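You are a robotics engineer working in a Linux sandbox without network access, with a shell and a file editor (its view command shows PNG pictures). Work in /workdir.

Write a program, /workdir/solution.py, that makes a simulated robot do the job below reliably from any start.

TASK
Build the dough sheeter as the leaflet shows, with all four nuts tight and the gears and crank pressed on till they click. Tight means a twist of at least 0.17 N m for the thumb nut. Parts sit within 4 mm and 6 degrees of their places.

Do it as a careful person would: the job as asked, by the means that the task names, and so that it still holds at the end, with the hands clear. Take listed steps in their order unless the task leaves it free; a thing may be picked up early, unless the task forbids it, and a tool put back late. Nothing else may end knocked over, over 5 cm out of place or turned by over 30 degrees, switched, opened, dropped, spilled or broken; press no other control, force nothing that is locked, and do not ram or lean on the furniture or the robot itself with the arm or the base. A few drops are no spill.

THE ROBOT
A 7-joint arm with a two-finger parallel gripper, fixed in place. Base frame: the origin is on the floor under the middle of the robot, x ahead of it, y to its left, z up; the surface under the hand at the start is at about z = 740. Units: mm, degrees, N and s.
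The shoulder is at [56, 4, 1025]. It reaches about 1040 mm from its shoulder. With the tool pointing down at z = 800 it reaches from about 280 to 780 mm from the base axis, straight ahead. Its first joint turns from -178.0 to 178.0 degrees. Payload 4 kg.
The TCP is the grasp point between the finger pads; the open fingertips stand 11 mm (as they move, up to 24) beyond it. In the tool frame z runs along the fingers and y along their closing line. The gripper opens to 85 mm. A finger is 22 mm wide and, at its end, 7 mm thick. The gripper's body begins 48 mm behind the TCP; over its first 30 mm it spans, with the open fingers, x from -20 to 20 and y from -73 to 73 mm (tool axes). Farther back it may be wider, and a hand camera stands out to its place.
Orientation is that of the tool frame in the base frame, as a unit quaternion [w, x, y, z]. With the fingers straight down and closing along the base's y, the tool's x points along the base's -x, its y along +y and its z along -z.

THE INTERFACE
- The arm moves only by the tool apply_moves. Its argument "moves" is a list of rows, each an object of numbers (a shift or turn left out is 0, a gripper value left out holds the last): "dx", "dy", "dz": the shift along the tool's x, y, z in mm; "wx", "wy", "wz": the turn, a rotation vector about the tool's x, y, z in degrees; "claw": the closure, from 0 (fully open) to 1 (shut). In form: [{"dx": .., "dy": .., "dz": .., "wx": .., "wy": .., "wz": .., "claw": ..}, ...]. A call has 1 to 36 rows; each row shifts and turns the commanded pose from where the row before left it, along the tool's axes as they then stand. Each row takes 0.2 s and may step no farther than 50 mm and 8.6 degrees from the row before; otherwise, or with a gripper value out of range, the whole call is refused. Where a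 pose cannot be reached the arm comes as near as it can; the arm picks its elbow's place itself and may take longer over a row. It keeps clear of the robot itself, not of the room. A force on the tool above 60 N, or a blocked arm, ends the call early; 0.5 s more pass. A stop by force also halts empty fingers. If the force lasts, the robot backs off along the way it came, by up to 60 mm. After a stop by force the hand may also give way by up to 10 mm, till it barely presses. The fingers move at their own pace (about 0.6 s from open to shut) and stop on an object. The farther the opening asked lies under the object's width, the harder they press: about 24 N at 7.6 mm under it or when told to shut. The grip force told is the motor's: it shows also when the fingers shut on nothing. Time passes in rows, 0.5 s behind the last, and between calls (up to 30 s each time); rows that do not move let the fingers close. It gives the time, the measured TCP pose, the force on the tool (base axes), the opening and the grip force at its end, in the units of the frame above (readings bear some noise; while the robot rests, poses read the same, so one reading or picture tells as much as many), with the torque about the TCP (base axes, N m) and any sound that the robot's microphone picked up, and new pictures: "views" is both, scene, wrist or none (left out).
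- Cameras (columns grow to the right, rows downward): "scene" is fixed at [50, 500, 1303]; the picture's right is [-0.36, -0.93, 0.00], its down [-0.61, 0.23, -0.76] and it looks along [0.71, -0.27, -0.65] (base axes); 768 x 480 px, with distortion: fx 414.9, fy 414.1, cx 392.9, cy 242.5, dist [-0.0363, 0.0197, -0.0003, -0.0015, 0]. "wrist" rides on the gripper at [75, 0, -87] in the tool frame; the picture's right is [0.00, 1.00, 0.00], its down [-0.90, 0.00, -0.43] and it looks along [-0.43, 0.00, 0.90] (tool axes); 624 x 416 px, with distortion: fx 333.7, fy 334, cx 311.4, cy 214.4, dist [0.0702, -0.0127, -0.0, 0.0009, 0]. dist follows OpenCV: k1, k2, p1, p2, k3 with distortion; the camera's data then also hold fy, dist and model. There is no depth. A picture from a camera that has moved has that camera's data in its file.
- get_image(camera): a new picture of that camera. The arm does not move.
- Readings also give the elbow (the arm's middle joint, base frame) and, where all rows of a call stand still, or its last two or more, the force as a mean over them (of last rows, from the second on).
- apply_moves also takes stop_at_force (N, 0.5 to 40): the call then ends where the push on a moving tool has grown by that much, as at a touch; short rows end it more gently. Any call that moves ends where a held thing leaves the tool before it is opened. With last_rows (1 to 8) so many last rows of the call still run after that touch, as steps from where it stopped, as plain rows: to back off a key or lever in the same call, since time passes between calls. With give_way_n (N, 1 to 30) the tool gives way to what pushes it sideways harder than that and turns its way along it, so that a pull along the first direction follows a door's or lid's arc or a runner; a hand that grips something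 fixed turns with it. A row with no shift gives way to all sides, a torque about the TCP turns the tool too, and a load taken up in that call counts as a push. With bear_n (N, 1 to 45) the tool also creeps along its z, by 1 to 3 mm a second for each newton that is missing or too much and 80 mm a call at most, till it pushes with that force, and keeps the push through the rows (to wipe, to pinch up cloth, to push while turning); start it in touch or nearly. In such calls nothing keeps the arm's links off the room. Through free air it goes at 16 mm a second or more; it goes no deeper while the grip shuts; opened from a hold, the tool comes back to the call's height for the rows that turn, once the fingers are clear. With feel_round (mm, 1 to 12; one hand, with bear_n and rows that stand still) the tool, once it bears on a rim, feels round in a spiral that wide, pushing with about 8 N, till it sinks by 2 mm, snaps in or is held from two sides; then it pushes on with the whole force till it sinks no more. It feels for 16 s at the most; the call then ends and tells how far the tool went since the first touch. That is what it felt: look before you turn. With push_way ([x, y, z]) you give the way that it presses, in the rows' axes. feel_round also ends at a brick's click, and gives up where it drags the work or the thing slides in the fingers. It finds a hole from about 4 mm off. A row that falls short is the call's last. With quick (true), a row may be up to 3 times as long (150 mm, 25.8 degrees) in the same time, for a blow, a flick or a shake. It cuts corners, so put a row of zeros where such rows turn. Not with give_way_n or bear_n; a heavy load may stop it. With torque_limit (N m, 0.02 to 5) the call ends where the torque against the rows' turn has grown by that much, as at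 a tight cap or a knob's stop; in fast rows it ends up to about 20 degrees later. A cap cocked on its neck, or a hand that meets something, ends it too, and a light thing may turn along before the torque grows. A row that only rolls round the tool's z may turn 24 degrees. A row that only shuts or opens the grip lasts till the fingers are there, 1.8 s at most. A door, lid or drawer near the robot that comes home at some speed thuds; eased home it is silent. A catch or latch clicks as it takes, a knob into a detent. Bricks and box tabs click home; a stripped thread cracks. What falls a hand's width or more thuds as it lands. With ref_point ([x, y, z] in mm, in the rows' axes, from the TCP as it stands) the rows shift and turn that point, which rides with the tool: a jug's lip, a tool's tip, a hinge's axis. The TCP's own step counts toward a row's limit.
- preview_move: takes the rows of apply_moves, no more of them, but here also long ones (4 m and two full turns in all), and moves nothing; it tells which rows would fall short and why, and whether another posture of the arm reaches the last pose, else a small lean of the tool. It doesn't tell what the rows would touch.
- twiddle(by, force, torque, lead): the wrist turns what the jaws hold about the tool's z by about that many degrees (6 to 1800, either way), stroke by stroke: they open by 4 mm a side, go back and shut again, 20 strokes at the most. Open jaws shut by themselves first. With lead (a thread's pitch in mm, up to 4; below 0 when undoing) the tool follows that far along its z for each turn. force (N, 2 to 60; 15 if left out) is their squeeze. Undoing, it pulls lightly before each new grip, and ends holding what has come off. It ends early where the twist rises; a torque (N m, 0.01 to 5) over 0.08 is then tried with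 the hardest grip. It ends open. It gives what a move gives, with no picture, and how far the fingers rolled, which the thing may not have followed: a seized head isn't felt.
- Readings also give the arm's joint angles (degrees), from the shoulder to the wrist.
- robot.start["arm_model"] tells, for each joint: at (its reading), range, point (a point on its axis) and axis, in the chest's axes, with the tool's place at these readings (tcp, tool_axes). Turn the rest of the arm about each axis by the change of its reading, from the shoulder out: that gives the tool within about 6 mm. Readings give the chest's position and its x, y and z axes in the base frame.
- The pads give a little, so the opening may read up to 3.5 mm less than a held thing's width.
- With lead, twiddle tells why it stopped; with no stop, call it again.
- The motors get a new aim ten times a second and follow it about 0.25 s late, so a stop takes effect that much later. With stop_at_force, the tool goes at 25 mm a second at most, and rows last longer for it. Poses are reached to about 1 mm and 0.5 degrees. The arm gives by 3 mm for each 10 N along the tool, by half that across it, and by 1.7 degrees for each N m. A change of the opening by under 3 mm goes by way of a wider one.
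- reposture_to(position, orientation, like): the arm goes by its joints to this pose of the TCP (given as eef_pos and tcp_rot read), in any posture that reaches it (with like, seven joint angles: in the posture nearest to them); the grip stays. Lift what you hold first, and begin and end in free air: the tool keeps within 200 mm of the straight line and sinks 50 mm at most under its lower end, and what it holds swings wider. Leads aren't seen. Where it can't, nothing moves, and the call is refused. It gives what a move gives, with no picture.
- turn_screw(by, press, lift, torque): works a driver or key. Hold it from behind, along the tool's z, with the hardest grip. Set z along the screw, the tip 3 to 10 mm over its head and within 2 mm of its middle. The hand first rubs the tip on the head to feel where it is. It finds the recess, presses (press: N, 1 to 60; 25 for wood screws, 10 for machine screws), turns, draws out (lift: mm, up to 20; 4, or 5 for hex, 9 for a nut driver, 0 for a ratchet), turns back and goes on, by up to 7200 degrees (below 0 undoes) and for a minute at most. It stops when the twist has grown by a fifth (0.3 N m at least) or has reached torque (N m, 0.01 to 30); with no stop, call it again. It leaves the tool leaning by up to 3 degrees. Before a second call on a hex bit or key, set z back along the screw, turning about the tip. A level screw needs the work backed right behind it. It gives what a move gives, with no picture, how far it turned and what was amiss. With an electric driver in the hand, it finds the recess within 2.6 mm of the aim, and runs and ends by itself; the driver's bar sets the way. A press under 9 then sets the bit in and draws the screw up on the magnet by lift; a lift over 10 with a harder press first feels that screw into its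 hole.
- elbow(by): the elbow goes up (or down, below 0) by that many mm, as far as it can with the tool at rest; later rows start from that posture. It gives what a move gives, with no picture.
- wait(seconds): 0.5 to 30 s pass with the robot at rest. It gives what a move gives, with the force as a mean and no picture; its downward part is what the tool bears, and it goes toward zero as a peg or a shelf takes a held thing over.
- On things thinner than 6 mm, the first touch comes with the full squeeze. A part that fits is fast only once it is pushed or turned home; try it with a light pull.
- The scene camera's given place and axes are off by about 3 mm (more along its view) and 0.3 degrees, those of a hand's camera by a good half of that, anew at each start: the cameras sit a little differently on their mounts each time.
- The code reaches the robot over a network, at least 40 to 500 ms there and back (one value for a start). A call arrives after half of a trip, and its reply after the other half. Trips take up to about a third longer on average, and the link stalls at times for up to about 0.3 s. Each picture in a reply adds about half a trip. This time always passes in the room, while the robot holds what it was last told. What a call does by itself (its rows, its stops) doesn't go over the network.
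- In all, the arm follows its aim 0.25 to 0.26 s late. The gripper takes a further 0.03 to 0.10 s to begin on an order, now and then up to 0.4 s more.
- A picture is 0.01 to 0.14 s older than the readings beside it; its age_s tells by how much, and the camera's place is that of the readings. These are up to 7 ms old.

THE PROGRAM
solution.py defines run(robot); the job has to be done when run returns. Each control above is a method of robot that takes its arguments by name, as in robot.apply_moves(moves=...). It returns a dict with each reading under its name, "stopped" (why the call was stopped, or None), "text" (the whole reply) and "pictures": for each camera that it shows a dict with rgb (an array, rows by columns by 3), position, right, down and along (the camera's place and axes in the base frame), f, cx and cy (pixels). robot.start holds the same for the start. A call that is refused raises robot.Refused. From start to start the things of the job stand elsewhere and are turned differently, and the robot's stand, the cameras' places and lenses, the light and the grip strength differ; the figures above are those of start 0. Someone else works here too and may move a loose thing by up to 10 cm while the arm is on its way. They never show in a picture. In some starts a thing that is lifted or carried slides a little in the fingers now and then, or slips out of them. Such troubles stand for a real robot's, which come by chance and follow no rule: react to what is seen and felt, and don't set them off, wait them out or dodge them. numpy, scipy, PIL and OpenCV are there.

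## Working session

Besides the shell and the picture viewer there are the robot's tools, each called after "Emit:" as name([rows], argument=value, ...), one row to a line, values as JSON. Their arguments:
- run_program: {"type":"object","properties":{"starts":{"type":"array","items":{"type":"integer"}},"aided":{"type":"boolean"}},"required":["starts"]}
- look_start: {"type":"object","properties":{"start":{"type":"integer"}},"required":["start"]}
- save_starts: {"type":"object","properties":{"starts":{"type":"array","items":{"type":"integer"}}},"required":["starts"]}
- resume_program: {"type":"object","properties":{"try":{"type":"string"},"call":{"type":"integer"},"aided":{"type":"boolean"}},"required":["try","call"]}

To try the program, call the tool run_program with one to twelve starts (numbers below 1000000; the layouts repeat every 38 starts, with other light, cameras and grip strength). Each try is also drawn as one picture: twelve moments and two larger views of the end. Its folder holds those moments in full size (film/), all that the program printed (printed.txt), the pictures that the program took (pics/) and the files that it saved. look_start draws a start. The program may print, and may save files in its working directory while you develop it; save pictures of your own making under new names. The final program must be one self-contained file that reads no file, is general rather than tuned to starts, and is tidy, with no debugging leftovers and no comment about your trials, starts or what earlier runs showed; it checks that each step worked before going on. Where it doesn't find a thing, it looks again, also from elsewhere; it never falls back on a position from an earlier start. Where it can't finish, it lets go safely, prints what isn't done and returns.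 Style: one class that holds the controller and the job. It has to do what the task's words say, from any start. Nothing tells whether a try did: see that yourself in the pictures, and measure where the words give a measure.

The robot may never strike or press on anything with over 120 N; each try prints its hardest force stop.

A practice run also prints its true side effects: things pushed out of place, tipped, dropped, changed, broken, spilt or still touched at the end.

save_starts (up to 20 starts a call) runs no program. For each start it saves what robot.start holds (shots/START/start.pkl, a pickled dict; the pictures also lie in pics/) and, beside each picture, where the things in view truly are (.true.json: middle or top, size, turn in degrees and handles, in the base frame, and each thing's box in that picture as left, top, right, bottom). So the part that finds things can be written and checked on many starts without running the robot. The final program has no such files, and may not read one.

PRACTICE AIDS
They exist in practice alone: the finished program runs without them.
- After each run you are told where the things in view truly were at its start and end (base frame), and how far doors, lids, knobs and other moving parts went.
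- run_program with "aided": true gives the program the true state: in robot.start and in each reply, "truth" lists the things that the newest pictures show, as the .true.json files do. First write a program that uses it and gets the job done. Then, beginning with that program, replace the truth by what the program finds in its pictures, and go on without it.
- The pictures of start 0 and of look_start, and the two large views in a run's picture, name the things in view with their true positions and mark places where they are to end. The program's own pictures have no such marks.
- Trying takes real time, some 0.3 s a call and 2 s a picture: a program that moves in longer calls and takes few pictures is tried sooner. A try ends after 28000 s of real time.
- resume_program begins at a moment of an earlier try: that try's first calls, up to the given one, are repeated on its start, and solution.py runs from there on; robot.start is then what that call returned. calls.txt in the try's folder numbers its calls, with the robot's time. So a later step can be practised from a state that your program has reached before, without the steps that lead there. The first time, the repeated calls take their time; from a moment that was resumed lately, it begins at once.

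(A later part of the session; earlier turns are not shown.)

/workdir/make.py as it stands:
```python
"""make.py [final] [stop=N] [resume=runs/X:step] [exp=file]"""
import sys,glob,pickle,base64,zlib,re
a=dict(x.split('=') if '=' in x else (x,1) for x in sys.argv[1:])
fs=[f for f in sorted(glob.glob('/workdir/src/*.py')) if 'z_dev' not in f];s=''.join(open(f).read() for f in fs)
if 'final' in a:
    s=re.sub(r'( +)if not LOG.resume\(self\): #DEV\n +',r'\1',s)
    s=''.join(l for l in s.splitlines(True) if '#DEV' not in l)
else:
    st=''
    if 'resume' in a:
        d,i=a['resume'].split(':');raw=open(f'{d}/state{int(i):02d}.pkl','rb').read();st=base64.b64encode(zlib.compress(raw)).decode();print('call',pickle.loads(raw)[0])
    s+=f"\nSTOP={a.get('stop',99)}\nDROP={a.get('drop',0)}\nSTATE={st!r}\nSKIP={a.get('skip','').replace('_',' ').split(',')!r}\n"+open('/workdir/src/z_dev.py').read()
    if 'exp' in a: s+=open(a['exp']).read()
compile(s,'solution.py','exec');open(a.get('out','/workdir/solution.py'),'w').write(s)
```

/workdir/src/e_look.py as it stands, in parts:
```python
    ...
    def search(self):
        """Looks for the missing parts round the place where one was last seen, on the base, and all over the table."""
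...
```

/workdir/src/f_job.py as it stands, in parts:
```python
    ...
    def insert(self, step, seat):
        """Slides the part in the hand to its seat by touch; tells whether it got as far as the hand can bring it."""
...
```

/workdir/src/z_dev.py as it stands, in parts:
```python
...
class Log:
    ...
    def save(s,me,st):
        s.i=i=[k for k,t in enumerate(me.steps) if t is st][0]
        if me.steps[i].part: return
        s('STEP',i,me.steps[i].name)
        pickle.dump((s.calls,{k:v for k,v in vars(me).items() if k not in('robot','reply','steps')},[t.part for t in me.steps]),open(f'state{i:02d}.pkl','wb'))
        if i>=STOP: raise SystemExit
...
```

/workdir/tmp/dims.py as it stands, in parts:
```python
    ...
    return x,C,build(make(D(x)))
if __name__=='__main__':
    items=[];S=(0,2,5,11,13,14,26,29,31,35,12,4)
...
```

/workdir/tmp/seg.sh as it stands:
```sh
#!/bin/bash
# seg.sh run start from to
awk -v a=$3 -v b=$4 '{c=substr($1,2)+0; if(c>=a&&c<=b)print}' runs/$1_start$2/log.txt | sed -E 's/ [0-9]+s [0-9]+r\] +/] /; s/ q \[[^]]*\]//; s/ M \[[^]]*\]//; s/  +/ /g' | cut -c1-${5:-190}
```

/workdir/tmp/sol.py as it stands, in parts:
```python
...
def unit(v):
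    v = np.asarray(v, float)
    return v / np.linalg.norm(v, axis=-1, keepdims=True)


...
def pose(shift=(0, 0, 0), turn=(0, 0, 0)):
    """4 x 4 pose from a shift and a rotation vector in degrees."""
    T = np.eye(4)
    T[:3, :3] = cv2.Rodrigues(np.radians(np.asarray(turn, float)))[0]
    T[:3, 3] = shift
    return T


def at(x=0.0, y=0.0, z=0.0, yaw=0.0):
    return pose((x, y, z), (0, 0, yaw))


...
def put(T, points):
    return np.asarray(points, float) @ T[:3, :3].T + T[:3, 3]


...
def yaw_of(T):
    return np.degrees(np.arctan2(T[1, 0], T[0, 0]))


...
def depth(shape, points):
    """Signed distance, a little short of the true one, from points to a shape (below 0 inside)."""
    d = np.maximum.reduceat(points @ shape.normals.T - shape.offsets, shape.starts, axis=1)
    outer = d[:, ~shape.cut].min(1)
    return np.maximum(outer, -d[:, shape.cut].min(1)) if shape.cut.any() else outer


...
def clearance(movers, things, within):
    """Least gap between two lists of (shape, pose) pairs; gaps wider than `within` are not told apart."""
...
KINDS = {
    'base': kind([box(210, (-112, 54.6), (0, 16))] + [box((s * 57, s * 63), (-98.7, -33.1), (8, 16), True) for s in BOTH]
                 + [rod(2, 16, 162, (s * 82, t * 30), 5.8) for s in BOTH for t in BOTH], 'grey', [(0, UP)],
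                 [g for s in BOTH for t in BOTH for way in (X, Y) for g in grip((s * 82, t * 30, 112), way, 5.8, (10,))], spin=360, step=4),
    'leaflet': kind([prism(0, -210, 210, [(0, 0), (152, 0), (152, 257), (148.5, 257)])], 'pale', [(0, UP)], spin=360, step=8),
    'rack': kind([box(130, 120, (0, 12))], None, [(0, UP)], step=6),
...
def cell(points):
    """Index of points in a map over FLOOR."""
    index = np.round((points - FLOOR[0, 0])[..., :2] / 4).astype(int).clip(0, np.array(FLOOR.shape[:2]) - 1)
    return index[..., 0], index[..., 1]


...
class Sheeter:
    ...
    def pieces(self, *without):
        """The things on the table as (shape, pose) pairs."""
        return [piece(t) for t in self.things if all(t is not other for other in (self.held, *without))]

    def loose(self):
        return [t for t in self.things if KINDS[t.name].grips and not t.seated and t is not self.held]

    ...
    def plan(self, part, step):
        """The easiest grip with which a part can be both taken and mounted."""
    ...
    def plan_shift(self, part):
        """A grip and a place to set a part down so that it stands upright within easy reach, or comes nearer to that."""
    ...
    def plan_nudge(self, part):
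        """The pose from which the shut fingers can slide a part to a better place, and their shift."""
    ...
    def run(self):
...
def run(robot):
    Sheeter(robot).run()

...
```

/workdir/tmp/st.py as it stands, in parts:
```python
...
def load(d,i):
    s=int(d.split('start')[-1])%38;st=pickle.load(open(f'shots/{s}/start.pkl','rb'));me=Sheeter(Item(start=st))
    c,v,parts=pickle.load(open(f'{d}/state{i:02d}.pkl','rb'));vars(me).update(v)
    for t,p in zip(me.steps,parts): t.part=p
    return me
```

```bash
cd /workdir; cat tmp/vs.py; ls runs/019_start27/v*_12_* runs/019_start30/v1[12]*; python3 tmp/vs.py runs/019_start27/v384_12_take.jpg runs/019_start27/v394_12_take.jpg runs/019_start30/v124_03_check.jpg runs/019_start30/v11*_03_hand.jpg; tmp/seg.sh 019 30 108 131 170
```

```text
import sys,numpy as np,cv2
from PIL import Image
fs=sys.argv[1:];ims=[np.array(Image.open(f).convert('RGB')) for f in fs]
cols=2 if len(ims)<=4 else 3
w=900 if cols==2 else 640
ims=[cv2.putText(cv2.resize(i,(w,w*2//3),interpolation=cv2.INTER_AREA),f.split('start')[-1],(5,18),0,.6,(255,255,0),2) for i,f in zip(ims,fs)]
while len(ims)%cols: ims.append(ims[0]*0)
Image.fromarray(np.vstack([np.hstack(ims[i:i+cols]) for i in range(0,len(ims),cols)])).save('/workdir/tmp/a.png')
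runs/019_start27/v384_12_take.jpg
runs/019_start27/v394_12_take.jpg
runs/019_start27/v404_12_take.jpg
runs/019_start27/v414_12_take.jpg
runs/019_start30/v111_03_hand.jpg
runs/019_start30/v124_03_check.jpg
[108] mv 1 w0 [358.8 55.1 770. ] e [ 0.1 0.1 -0.4] 0.2 F [1.0, -0.7, 0.2] w 25.8 
[109] mv 4 [359.8 55.3 794.5] e [1.1 0.3 0.1] 0.2 F [-0.1, 0.0, -1.9] w 25.8 
[110] mv 22 [554.7 73. 920.9] e [-0.8 -0.5 -1.7] 0.4 F [-0.5, -0.7, -2.0] w 25.8 
[111] in hand [-0.35 0.43 -0. ] [-0. -0.08 -0. ] found 0.72
[111] wide [-0.53 0.4 0.28] [-0.02 -0.94 0.01] found 0.75 merit 0.74
[111] wide [-0.56 0.4 0.33] [-0.02 -0.96 0. ] found 0.75 merit 0.74
[111] base [-0.19 0.37] -0.13 found 0.59 of 490
[111] host cheek [ 0.59 0.13 -0. ] [-0. 0. -0.09] found 0.58 of 37
[112] mv 3 stop=10 [555.5 73.6 908.6] e [-0. -0.1 -1. ] 0.3 F [0.0, -0.2, -1.3] w 25.8 
[113] mv 1 [555.5 73.3 909. ] e [-0. -0.4 -0.6] 0.2 F [-1.0, 0.6, -1.7] w 25.8 
[114] mv 1 [555.5 73.3 908.9] e [-0. -0.4 -0.7] 0.2 F [0.1, 0.1, -1.5] w 25.8 
[115] mv 1 [555.5 74.2 909.8] e [-0. 0.5 0.2] 0.5 F [-1.2, -0.4, -1.7] w 25.8 
[116] mv 7 stop=7 [555.6 74.3 900.2] e [0.1 0.6 0.6] 0.5 F [0.6, -0.4, 0.5] w 25.8 
[116] entered -6.420804542484589
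[117] mv 13 stop=10 [555.9 74.2 835.5] e [0.4 0.5 0.5] 0.5 F [0.0, -0.4, -1.0] w 25.8 
[118] mv 22 stop=7 [555.7 74.4 818.9] e [ 0.2 0.7 15.7] 0.5 F [-0.1, -0.2, 0.9] w 25.8 stopped in row 16: FORCE; 
[118] seated 10.279279939867239 [-0.59 0.3 10.28]
[119] mv 1 w33 [555.7 74.4 818.9] e [0. 0. 0.] 0.0 F [0.4, -0.5, 0.7] w 32.2 
[120] mv 9 [555.3 74.2 913.5] e [ 0.2 -0.6 -0.4] 0.0 F [-0.2, 0.3, 0.3] w 32.2 
[121] mv 1 w85 [555.4 74.2 913.5] e [ 0.3 -0.6 -0.4] 0.0 F [0.0, 0.3, -0.4] w 84.9 
[122] base [0.42 0. ] 0.20 found 0.62 of 606
[122] check bronze bearing 0.6 found 0.58 0.02 of 25
[123] mv 20 w85 [563.1 23.9 962.5] e [ 0.4 -0.8 -0.4] 0.5 F [-0.2, 0.0, -0.6] w 84.9 
[124] base [0.08 0.09] 0.04 found 0.67 of 1433
[124] check bronze bearing 3.0 found 0.77 0.77 of 128
[124] TROUBLE short 3.0
[125] elbow [16.9, 31.2, 23.9, 81.9, -13.4, 69.8, -73.0] [271.8, 56.9, 1380.3]
[126] mv 20 w85 [555.8 73. 907.1] e [-0.1 -1. 0.1] 0.3 F [-1.2, 0.4, 1.1] w 84.9 
[126] grasp bronze bearing [ 8.48 501.52 96.65 0.01 0.04 -9.72] opening 41.8 [ 0. 0. 20.43]
[127] mv 6 w42 [556.1 73.9 833.5] e [ 0.3 -0.1 -0.3] 0.3 F [-1.2, 0.0, 0.7] w 41.9 
[128] mv 5 stop=10 [556.1 74.1 818.6] e [0.3 0.1 6.6] 0.3 F [0.7, -0.1, -0.4] w 41.9 stopped in row 5: FORCE; 
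[129] mv 1 w42 [556.2 74.1 818.7] e [0.1 0. 0.1] 0.1 F [0.7, -0.6, 0.4] w 41.9 
[130] mv 9 [557. 73.7 913.7] e [ 0.7 -0. 0.1] 0.1 F [0.4, -0.4, 0.6] w 41.9 
[131] mv 1 w85 [556.8 73.7 913.2] e [ 0.5 -0. -0.4] 0.1 F [-0.5, 0.1, 0.8] w 85.2 
[131] TROUBLE the fingers missed the bronze bearing
[131] TROUBLE no bronze bearing is in sight
[131] TROUBLE no bronze bearing is in sight
[131] TROUBLE no bronze bearing is in sight
[131] TROUBLE no bronze bearing is in sight
```

View /workdir/tmp/a.png

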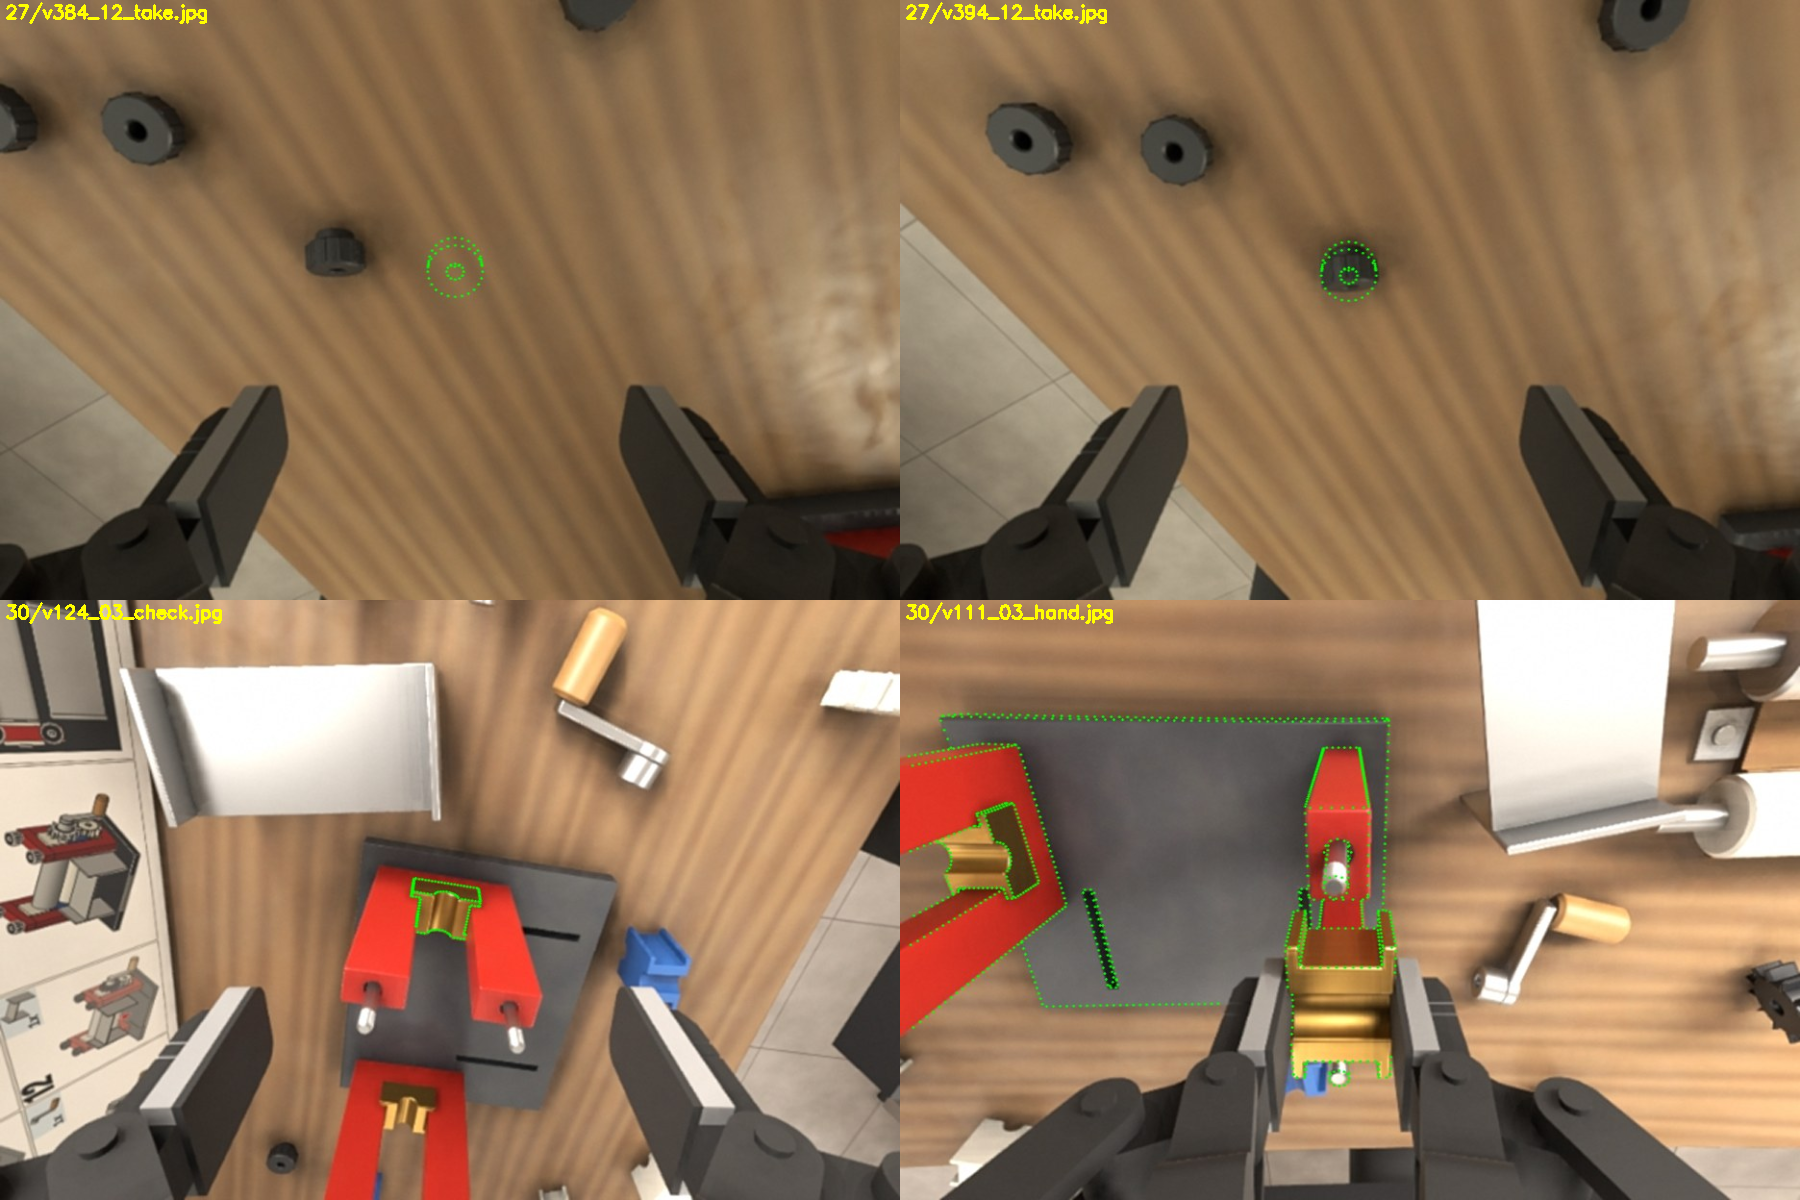

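```bash
cd /workdir; export OMP_NUM_THREADS=1; cat tmp/st.py; cat tmp/ed.py; python3 - <<'E'
import re,glob,pickle,numpy as np,sys
sys.path.insert(0,'tmp')
for d in sorted(glob.glob('runs/01[89]_*')):
    try: L=open(d+'/log.txt').read().split('\n')
    except: continue
    st=pickle.load(open(d+'/state00.pkl','rb'))[1];B=np.linalg.inv(st['base'].pose)
    for i,l in enumerate(L):
        if 'TROUBLE' in l and ('slipped' in l):
            mv=[k for k in L[max(0,i-4):i] if ' mv ' in k][-1];forced=any('TESTDROP' in k for k in L[i-3:i])
            p=np.array(re.search(r'\[ *([-\d.]+) +([-\d.]+) +([-\d.]+) *\] e',mv).groups(),float);q=(B@np.r_[p,1])[:3].round()
            row=re.search(r'row (\d+)',mv);n=mv.split(' mv ')[1].split()[0]
            f=[k for k in L[i:i+200] if '] found ' in k or 'STEP' in k];f=f[0] if f else ''
            m=re.search(r':\[ *([-\d.]+) +([-\d.]+) +([-\d.]+) *\]:(\[.*?\])',f)
            e=((B@np.r_[np.array(m.groups()[:3],float),1])[:3].round(),m.group(4)) if m else None
            if not forced: print(d[5:],l.split('TROUBLE the ')[1][:14],row and row.group(1),'/',n,'stop' if 'stop=' in mv else '',q,'->',e)
E
```

```text
import subprocess;subprocess.run('python3 make.py out=tmp/sol.py',shell=True)
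exec(open('/workdir/dev.py').read());exec(compile(open('tmp/sol.py').read(),'tmp/sol.py','exec'))
def load(d,i):
    s=int(d.split('start')[-1])%38;st=pickle.load(open(f'shots/{s}/start.pkl','rb'));me=Sheeter(Item(start=st))
    c,v,parts=pickle.load(open(f'{d}/state{i:02d}.pkl','rb'));vars(me).update(v)
    for t,p in zip(me.steps,parts): t.part=p
    return me
def sub(f,a,b):
    f='src/'+f+'.py';s=open(f).read();assert s.count(a)==1,(f,a,s.count(a));open(f,'w').write(s.replace(a,b))
def cut(f,a,z,b):
    "replace from a up to (not including) z"
    f='src/'+f+'.py';s=open(f).read();assert s.count(a)==1,(f,a,s.count(a));i=s.index(a);j=s.index(z,i+1) if z else len(s);open(f,'w').write(s[:i]+b+s[j:])
018_start1 thumb nut slip 13 / 19  [-164.  -26.  155.] -> (array([-169., -127.,    8.]), '[-0. -0. -1.]')
018_start14 bronze bearing 10 / 17  [ 152. -127.   65.] -> (array([201., -36.,  10.]), '[0. 0. 1.]')
018_start14 crank slipped  None / 23  [ 13. 336.  54.] -> (array([ 27., 272.,  10.]), '[0. 0. 1.]')
018_start17 white roller s 8 / 35  [-223. -170.   87.] -> (array([-252., -200.,   26.]), '[-0.  0.  1.]')
018_start17 top bearing sl 10 / 31  [218. 171.  77.] -> (array([276., 217.,  17.]), '[ 0. -0.  1.]')
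018_start17 top bearing sl None / 4  [277. 218.  73.] -> (array([287., 221.,  17.]), '[-0.  0.  1.]')
018_start17 cap bar slippe 14 / 41  [ 264. -143.  219.] -> (array([ 302., -170.,    8.]), '[-0. -0.  1.]')
018_start17 cap bar slippe 29 / 38  [302.  95.  88.] -> (array([385.,  52.,   8.]), '[ 0. -0.  1.]')
018_start17 thumb nut slip 17 / 17  [221. 237.  54.] -> (array([282., 181.,  12.]), '[-1. -0.  0.]')
018_start17 crank slipped  19 / 19  [-379. -291.   54.] -> (array([-360., -247.,   10.]), '[-0. -0.  1.]')
018_start47 top bearing sl 1 / 23  [-385.  -99.   71.] -> (array([-372., -114.,   17.]), '[-0. -0.  1.]')
018_start47 cap bar slippe None / 4  [-239. -175.   50.] -> (array([-250., -156.,    9.]), '[-1.  0.  0.]')
018_start58 cheek slipped  21 / 27 stop [-82.  29. 186.] -> (array([-82.,   0.,  76.]), '[ 0. -0.  1.]')
018_start74 gap block slip 1 / 24  [-114. -263.   77.] -> (array([-115., -262.,   21.]), '[-0.  0.  1.]')
018_start75 cheek slipped  None / 4  [ 12. 150. 144.] -> (array([-13., 135.,  60.]), '[ 0. -0.  1.]')
018_start75 feed bridge sl None / 4  [ 103. -464.  127.] -> (array([  40., -465.,   45.]), '[ 0. -0.  1.]')
019_start19 steel roller s None / 4  [-56. 267.  65.] -> (array([-57., 264.,  26.]), '[-0.  0.  1.]')
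019_start23 bronze bearing 11 / 24  [ 17. 130.  89.] -> (array([-49., 205.,  10.]), '[ 0. -0.  1.]')
019_start24 crank slipped  8 / 12  [181.  -7.  76.] -> (array([ 122., -136.,   10.]), '[0. 0. 1.]')
```

```bash
cd /workdir; python3 - <<'E'
from PIL import Image
import numpy as np,cv2
ims=[]
for s in (18,19,22,23,28,96):
    a=np.array(Image.open(f'runs/019_start{s}/film.png').convert('RGB'))
    if s==18: print(a.shape)
    h=a.shape[0];ims.append(a)
H,W=ims[0].shape[:2]
crop=[cv2.putText(cv2.resize(a[int(H*0.6):],None,fx=1000/W,fy=1000/W,interpolation=cv2.INTER_AREA),str(s),(5,40),0,1,(255,255,0),2) for a,s in zip(ims,(18,19,22,23,28,96))]
Image.fromarray(np.vstack([np.hstack(crop[i:i+2]) for i in (0,2,4)])).save('tmp/a.png')
E
```

```text
(1000, 1280, 3)
```

View /workdir/tmp/a.png

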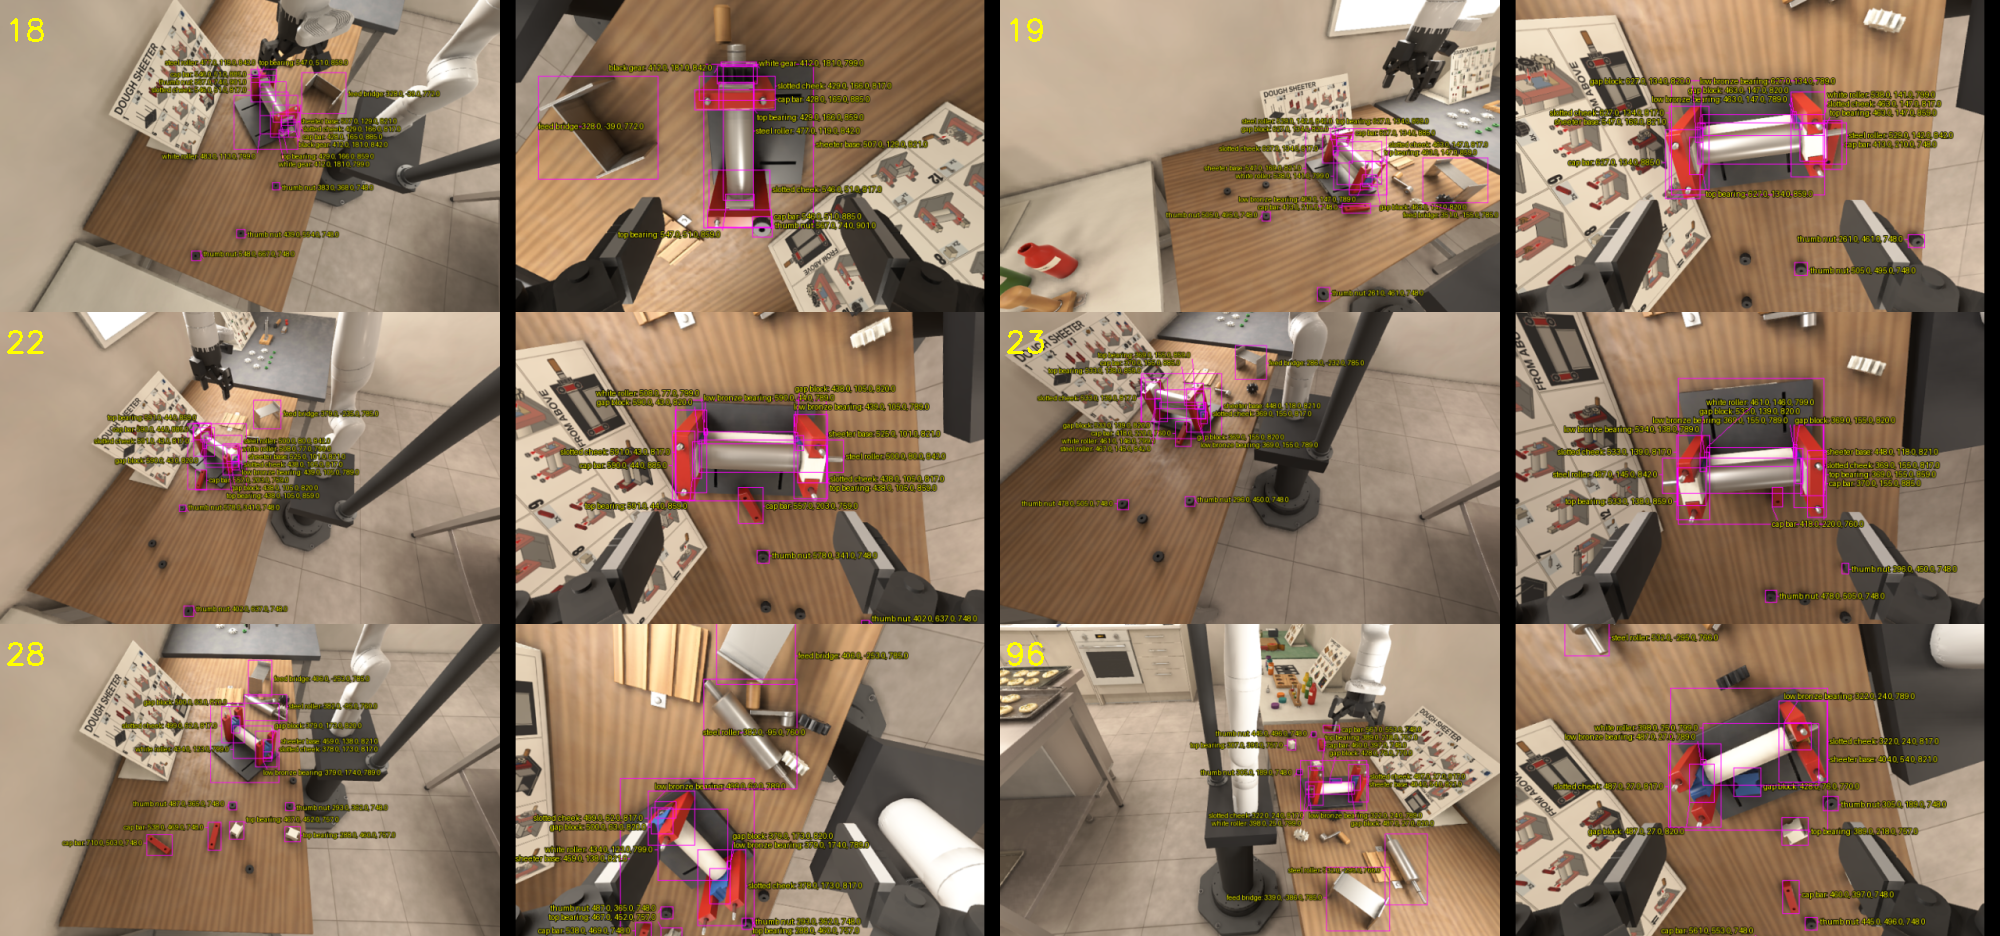

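```bash
cd /workdir; export OMP_NUM_THREADS=1; cat > tmp/mc.py <<'E'
import sys,time,glob,os
exec(open('tmp/st.py').read().replace("subprocess.run('python3 make.py out=tmp/sol.py',shell=True)","0"))
def case(seed):
    rng=np.random.default_rng(seed);ds=sorted(glob.glob('runs/01[89]_*'))
    while True:
        d=ds[rng.integers(len(ds))];i=int(rng.integers(20))
        if os.path.exists(f'{d}/state{i:02d}.pkl'): break
    me=load(d,i);me.ruled_out=[];step=me.steps[i];k=KINDS[step.name]
    part=[t for t in me.loose() if t.name==step.name][0]
    while True:
        r=int(rng.integers(len(k.rests)));rest=k.rests[r]
        if put(rest,k.shape.skin)[:,2].min()>2: continue
        T=at(rng.uniform(-170,170),rng.uniform(-170,120),0,rng.uniform(0,360))@rest
        c=put(T,k.shape.bulk).mean(0)
        if abs(c[0])<100 and -107<c[1]<50: T=at(z=16)@T
        P=me.base.pose@T
        if clearance([(k.shape,at(z=1)@P)],me.pieces(part),.5)>=.3 and me.table[cell(put(P,k.shape.skin))].all(): break
    part.pose=P
    return me,step,part,f'{seed} {d[5:]} {i} {step.name} r{r} {T[:3,3].round()} y{yaw_of(T):.0f}'
if __name__=='__main__':
  for seed in eval(sys.argv[1]):
    me,step,part,tag=case(seed);t=time.time()
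    res='plan' if me.plan(part,step) else 'shift' if me.plan_shift(part) else 'nudge' if me.plan_nudge(part) else 'NONE'
    print(res,tag,f'{time.time()-t:.0f}s',flush=True)
E
python3 make.py out=tmp/sol.py; (timeout 280 python3 tmp/mc.py "range(0,400,2)" > tmp/o1.txt 2>&1 & timeout 280 python3 tmp/mc.py "range(1,400,2)" > tmp/o2.txt 2>&1; wait); cat tmp/o1.txt tmp/o2.txt | cut -d' ' -f1 | sort | uniq -c; grep -h -E "NONE|nudge|Error" tmp/o1.txt tmp/o2.txt | sort | head -70
```

```text
     36 
      2 Traceback
      2 TypeError:
      1 nudge
      1 plan
TypeError: 'types.SimpleNamespace' object is not callable
TypeError: 'types.SimpleNamespace' object is not callable
nudge 1 018_start75 10 cap bar r1 [-121.  105.    9.] y112 0s
```

```bash
cd /workdir; export OMP_NUM_THREADS=1; sed -i 's/me,step,part,tag=case(seed)/me,stp,part,tag=case(seed)/; s/me.plan(part,step) else/me.plan(part,stp) else/' tmp/mc.py; (timeout 200 python3 tmp/mc.py "range(0,400,2)" > tmp/o1.txt 2>&1 & timeout 200 python3 tmp/mc.py "range(1,400,2)" > tmp/o2.txt 2>&1; wait); cat tmp/o1.txt tmp/o2.txt | cut -d' ' -f1 | sort | uniq -c; grep -h -E "NONE|nudge|Error" tmp/o1.txt tmp/o2.txt | sort | head -70
```

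```text
      6 
      1 IndexError:
     24 NONE
      1 Traceback
      8 nudge
    100 plan
    137 shift
IndexError: list index out of range
NONE 109 019_start19 10 cap bar r1 [170. 115.   9.] y-173 1s
NONE 117 018_start5 3 bronze bearing r0 [-47. -21.  26.] y109 4s
NONE 122 018_start3 3 bronze bearing r2 [-99.  69.  20.] y-178 1s
NONE 125 018_start74 17 black gear r0 [-130.    7.   24.] y-96 4s
NONE 132 019_start28 2 bronze bearing r0 [83. 86. 10.] y-59 3s
NONE 135 018_start75 10 cap bar r0 [30. -9. 24.] y59 3s
NONE 153 019_start21 10 cap bar r0 [-39.  -1.  24.] y-29 5s
NONE 191 018_start14 19 feed bridge r3 [22. -5. 78.] y-78 2s
NONE 201 018_start17 10 cap bar r1 [31. 28. 25.] y-173 5s
NONE 209 019_start23 5 gap block r1 [  63. -167.   13.] y50 1s
NONE 213 018_start3 13 thumb nut r1 [-32. -55.  28.] y143 5s
NONE 225 019_start19 8 top bearing r3 [-34.  42.  33.] y126 4s
NONE 231 018_start3 10 cap bar r1 [-25.  13.  25.] y49 4s
NONE 247 018_start58 15 thumb nut r0 [34. -3. 24.] y154 11s
NONE 251 018_start14 11 cap bar r1 [-96. -62.  25.] y-143 2s
NONE 255 018_start3 16 white gear r1 [34. 11. 24.] y-111 10s
NONE 273 018_start17 3 bronze bearing r1 [54. 84. 13.] y-10 2s
NONE 303 018_start7 4 white roller r1 [27.  2. 36.] y-115 2s
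NONE 305 018_start58 14 thumb nut r2 [-19. -11.  24.] y28 8s
NONE 36 018_start7 3 bronze bearing r1 [134. -53.  13.] y-114 1s
NONE 42 018_start14 15 thumb nut r1 [122.  32.  12.] y34 4s
NONE 6 018_start74 10 cap bar r1 [-45. -61.  25.] y-5 4s
NONE 69 018_start10 11 cap bar r1 [124.  43.   9.] y172 3s
NONE 96 018_start3 10 cap bar r1 [11. 29. 25.] y33 4s
nudge 1 018_start75 10 cap bar r1 [-121.  105.    9.] y112 0s
nudge 111 018_start75 3 bronze bearing r2 [ 2. 21. 36.] y-84 2s
nudge 217 019_start24 17 black gear r1 [138.  25.   8.] y-102 4s
nudge 221 018_start6 9 top bearing r1 [137.  24.  13.] y115 2s
nudge 24 018_start7 6 gap block r1 [24. 83. 13.] y31 2s
nudge 317 018_start3 18 crank r0 [ -61. -139.   10.] y110 5s
nudge 45 019_start39 11 cap bar r0 [106.  81.   8.] y-133 1s
nudge 59 019_start25 11 cap bar r1 [-149.   16.    9.] y-19 2s
```

```bash
cd /workdir; export OMP_NUM_THREADS=1; python3 - <<'E'
exec(open('tmp/sol.py').read())
from scipy.spatial import ConvexHull
for name,w in (('thumb nut',None),('crank',1),('crank',0.25)):
    sh=KINDS[name].shape;c=np.random.default_rng(0).uniform(sh.low,sh.high,(200000,3));c=c[depth(sh,c)<0]
    wt=np.where(c[:,0]>15,w,1) if w else np.ones(len(c));com=(c*wt[:,None]).sum(0)/wt.sum()
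    N=unit(np.random.default_rng(1).normal(size=(600,3)));P=sh.skin[ConvexHull(sh.skin).vertices]-com;rng=np.random.default_rng(2)
    for it in range(1500):
        M=unit(N+rng.normal(size=N.shape)*(0.06 if it<1000 else .01));b=(M@P.T).max(1)<(N@P.T).max(1);N[b]=M[b]
    if name=='thumb nut': N=np.c_[np.hypot(N[:,0],N[:,1]),0*N[:,0],N[:,2]]
    cl=[]
    for n in N:
        for k in cl:
            if k[0]@n>.985: k[1]+=1;break
        else: cl.append([n,1])
    print(name,w,com.round(1));[print('   down',k[0].round(3),k[1]/6,'% h',(sh.skin@k[0]).max().round(1)) for k in sorted(cl,key=lambda k:-k[1])]
E
```

```text
thumb nut None [ 0.  -0.   1.5]
   down [1. 0. 0.] 39.5 % h 12.0
   down [ 0.74 -0.   -0.67] 26.166666666666668 % h 10.9
   down [ 0. -0.  1.] 23.333333333333332 % h 8.0
   down [ 0. -0. -1.] 11.0 % h 8.5
crank 1 [25.5 41.5  0. ]
   down [-0.   -0.02 -1.  ] 52.166666666666664 % h 10.0
   down [ 0.   -0.02  1.  ] 39.166666666666664 % h 10.0
   down [-0.95  0.3   0.  ] 8.666666666666666 % h 10.2
crank 0.25 [15.6 27.4  0.1]
   down [-0.   -0.02 -1.  ] 47.166666666666664 % h 10.0
   down [-0.   -0.02  1.  ] 37.166666666666664 % h 10.0
   down [-0.95  0.3  -0.  ] 15.666666666666666 % h 10.1
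```

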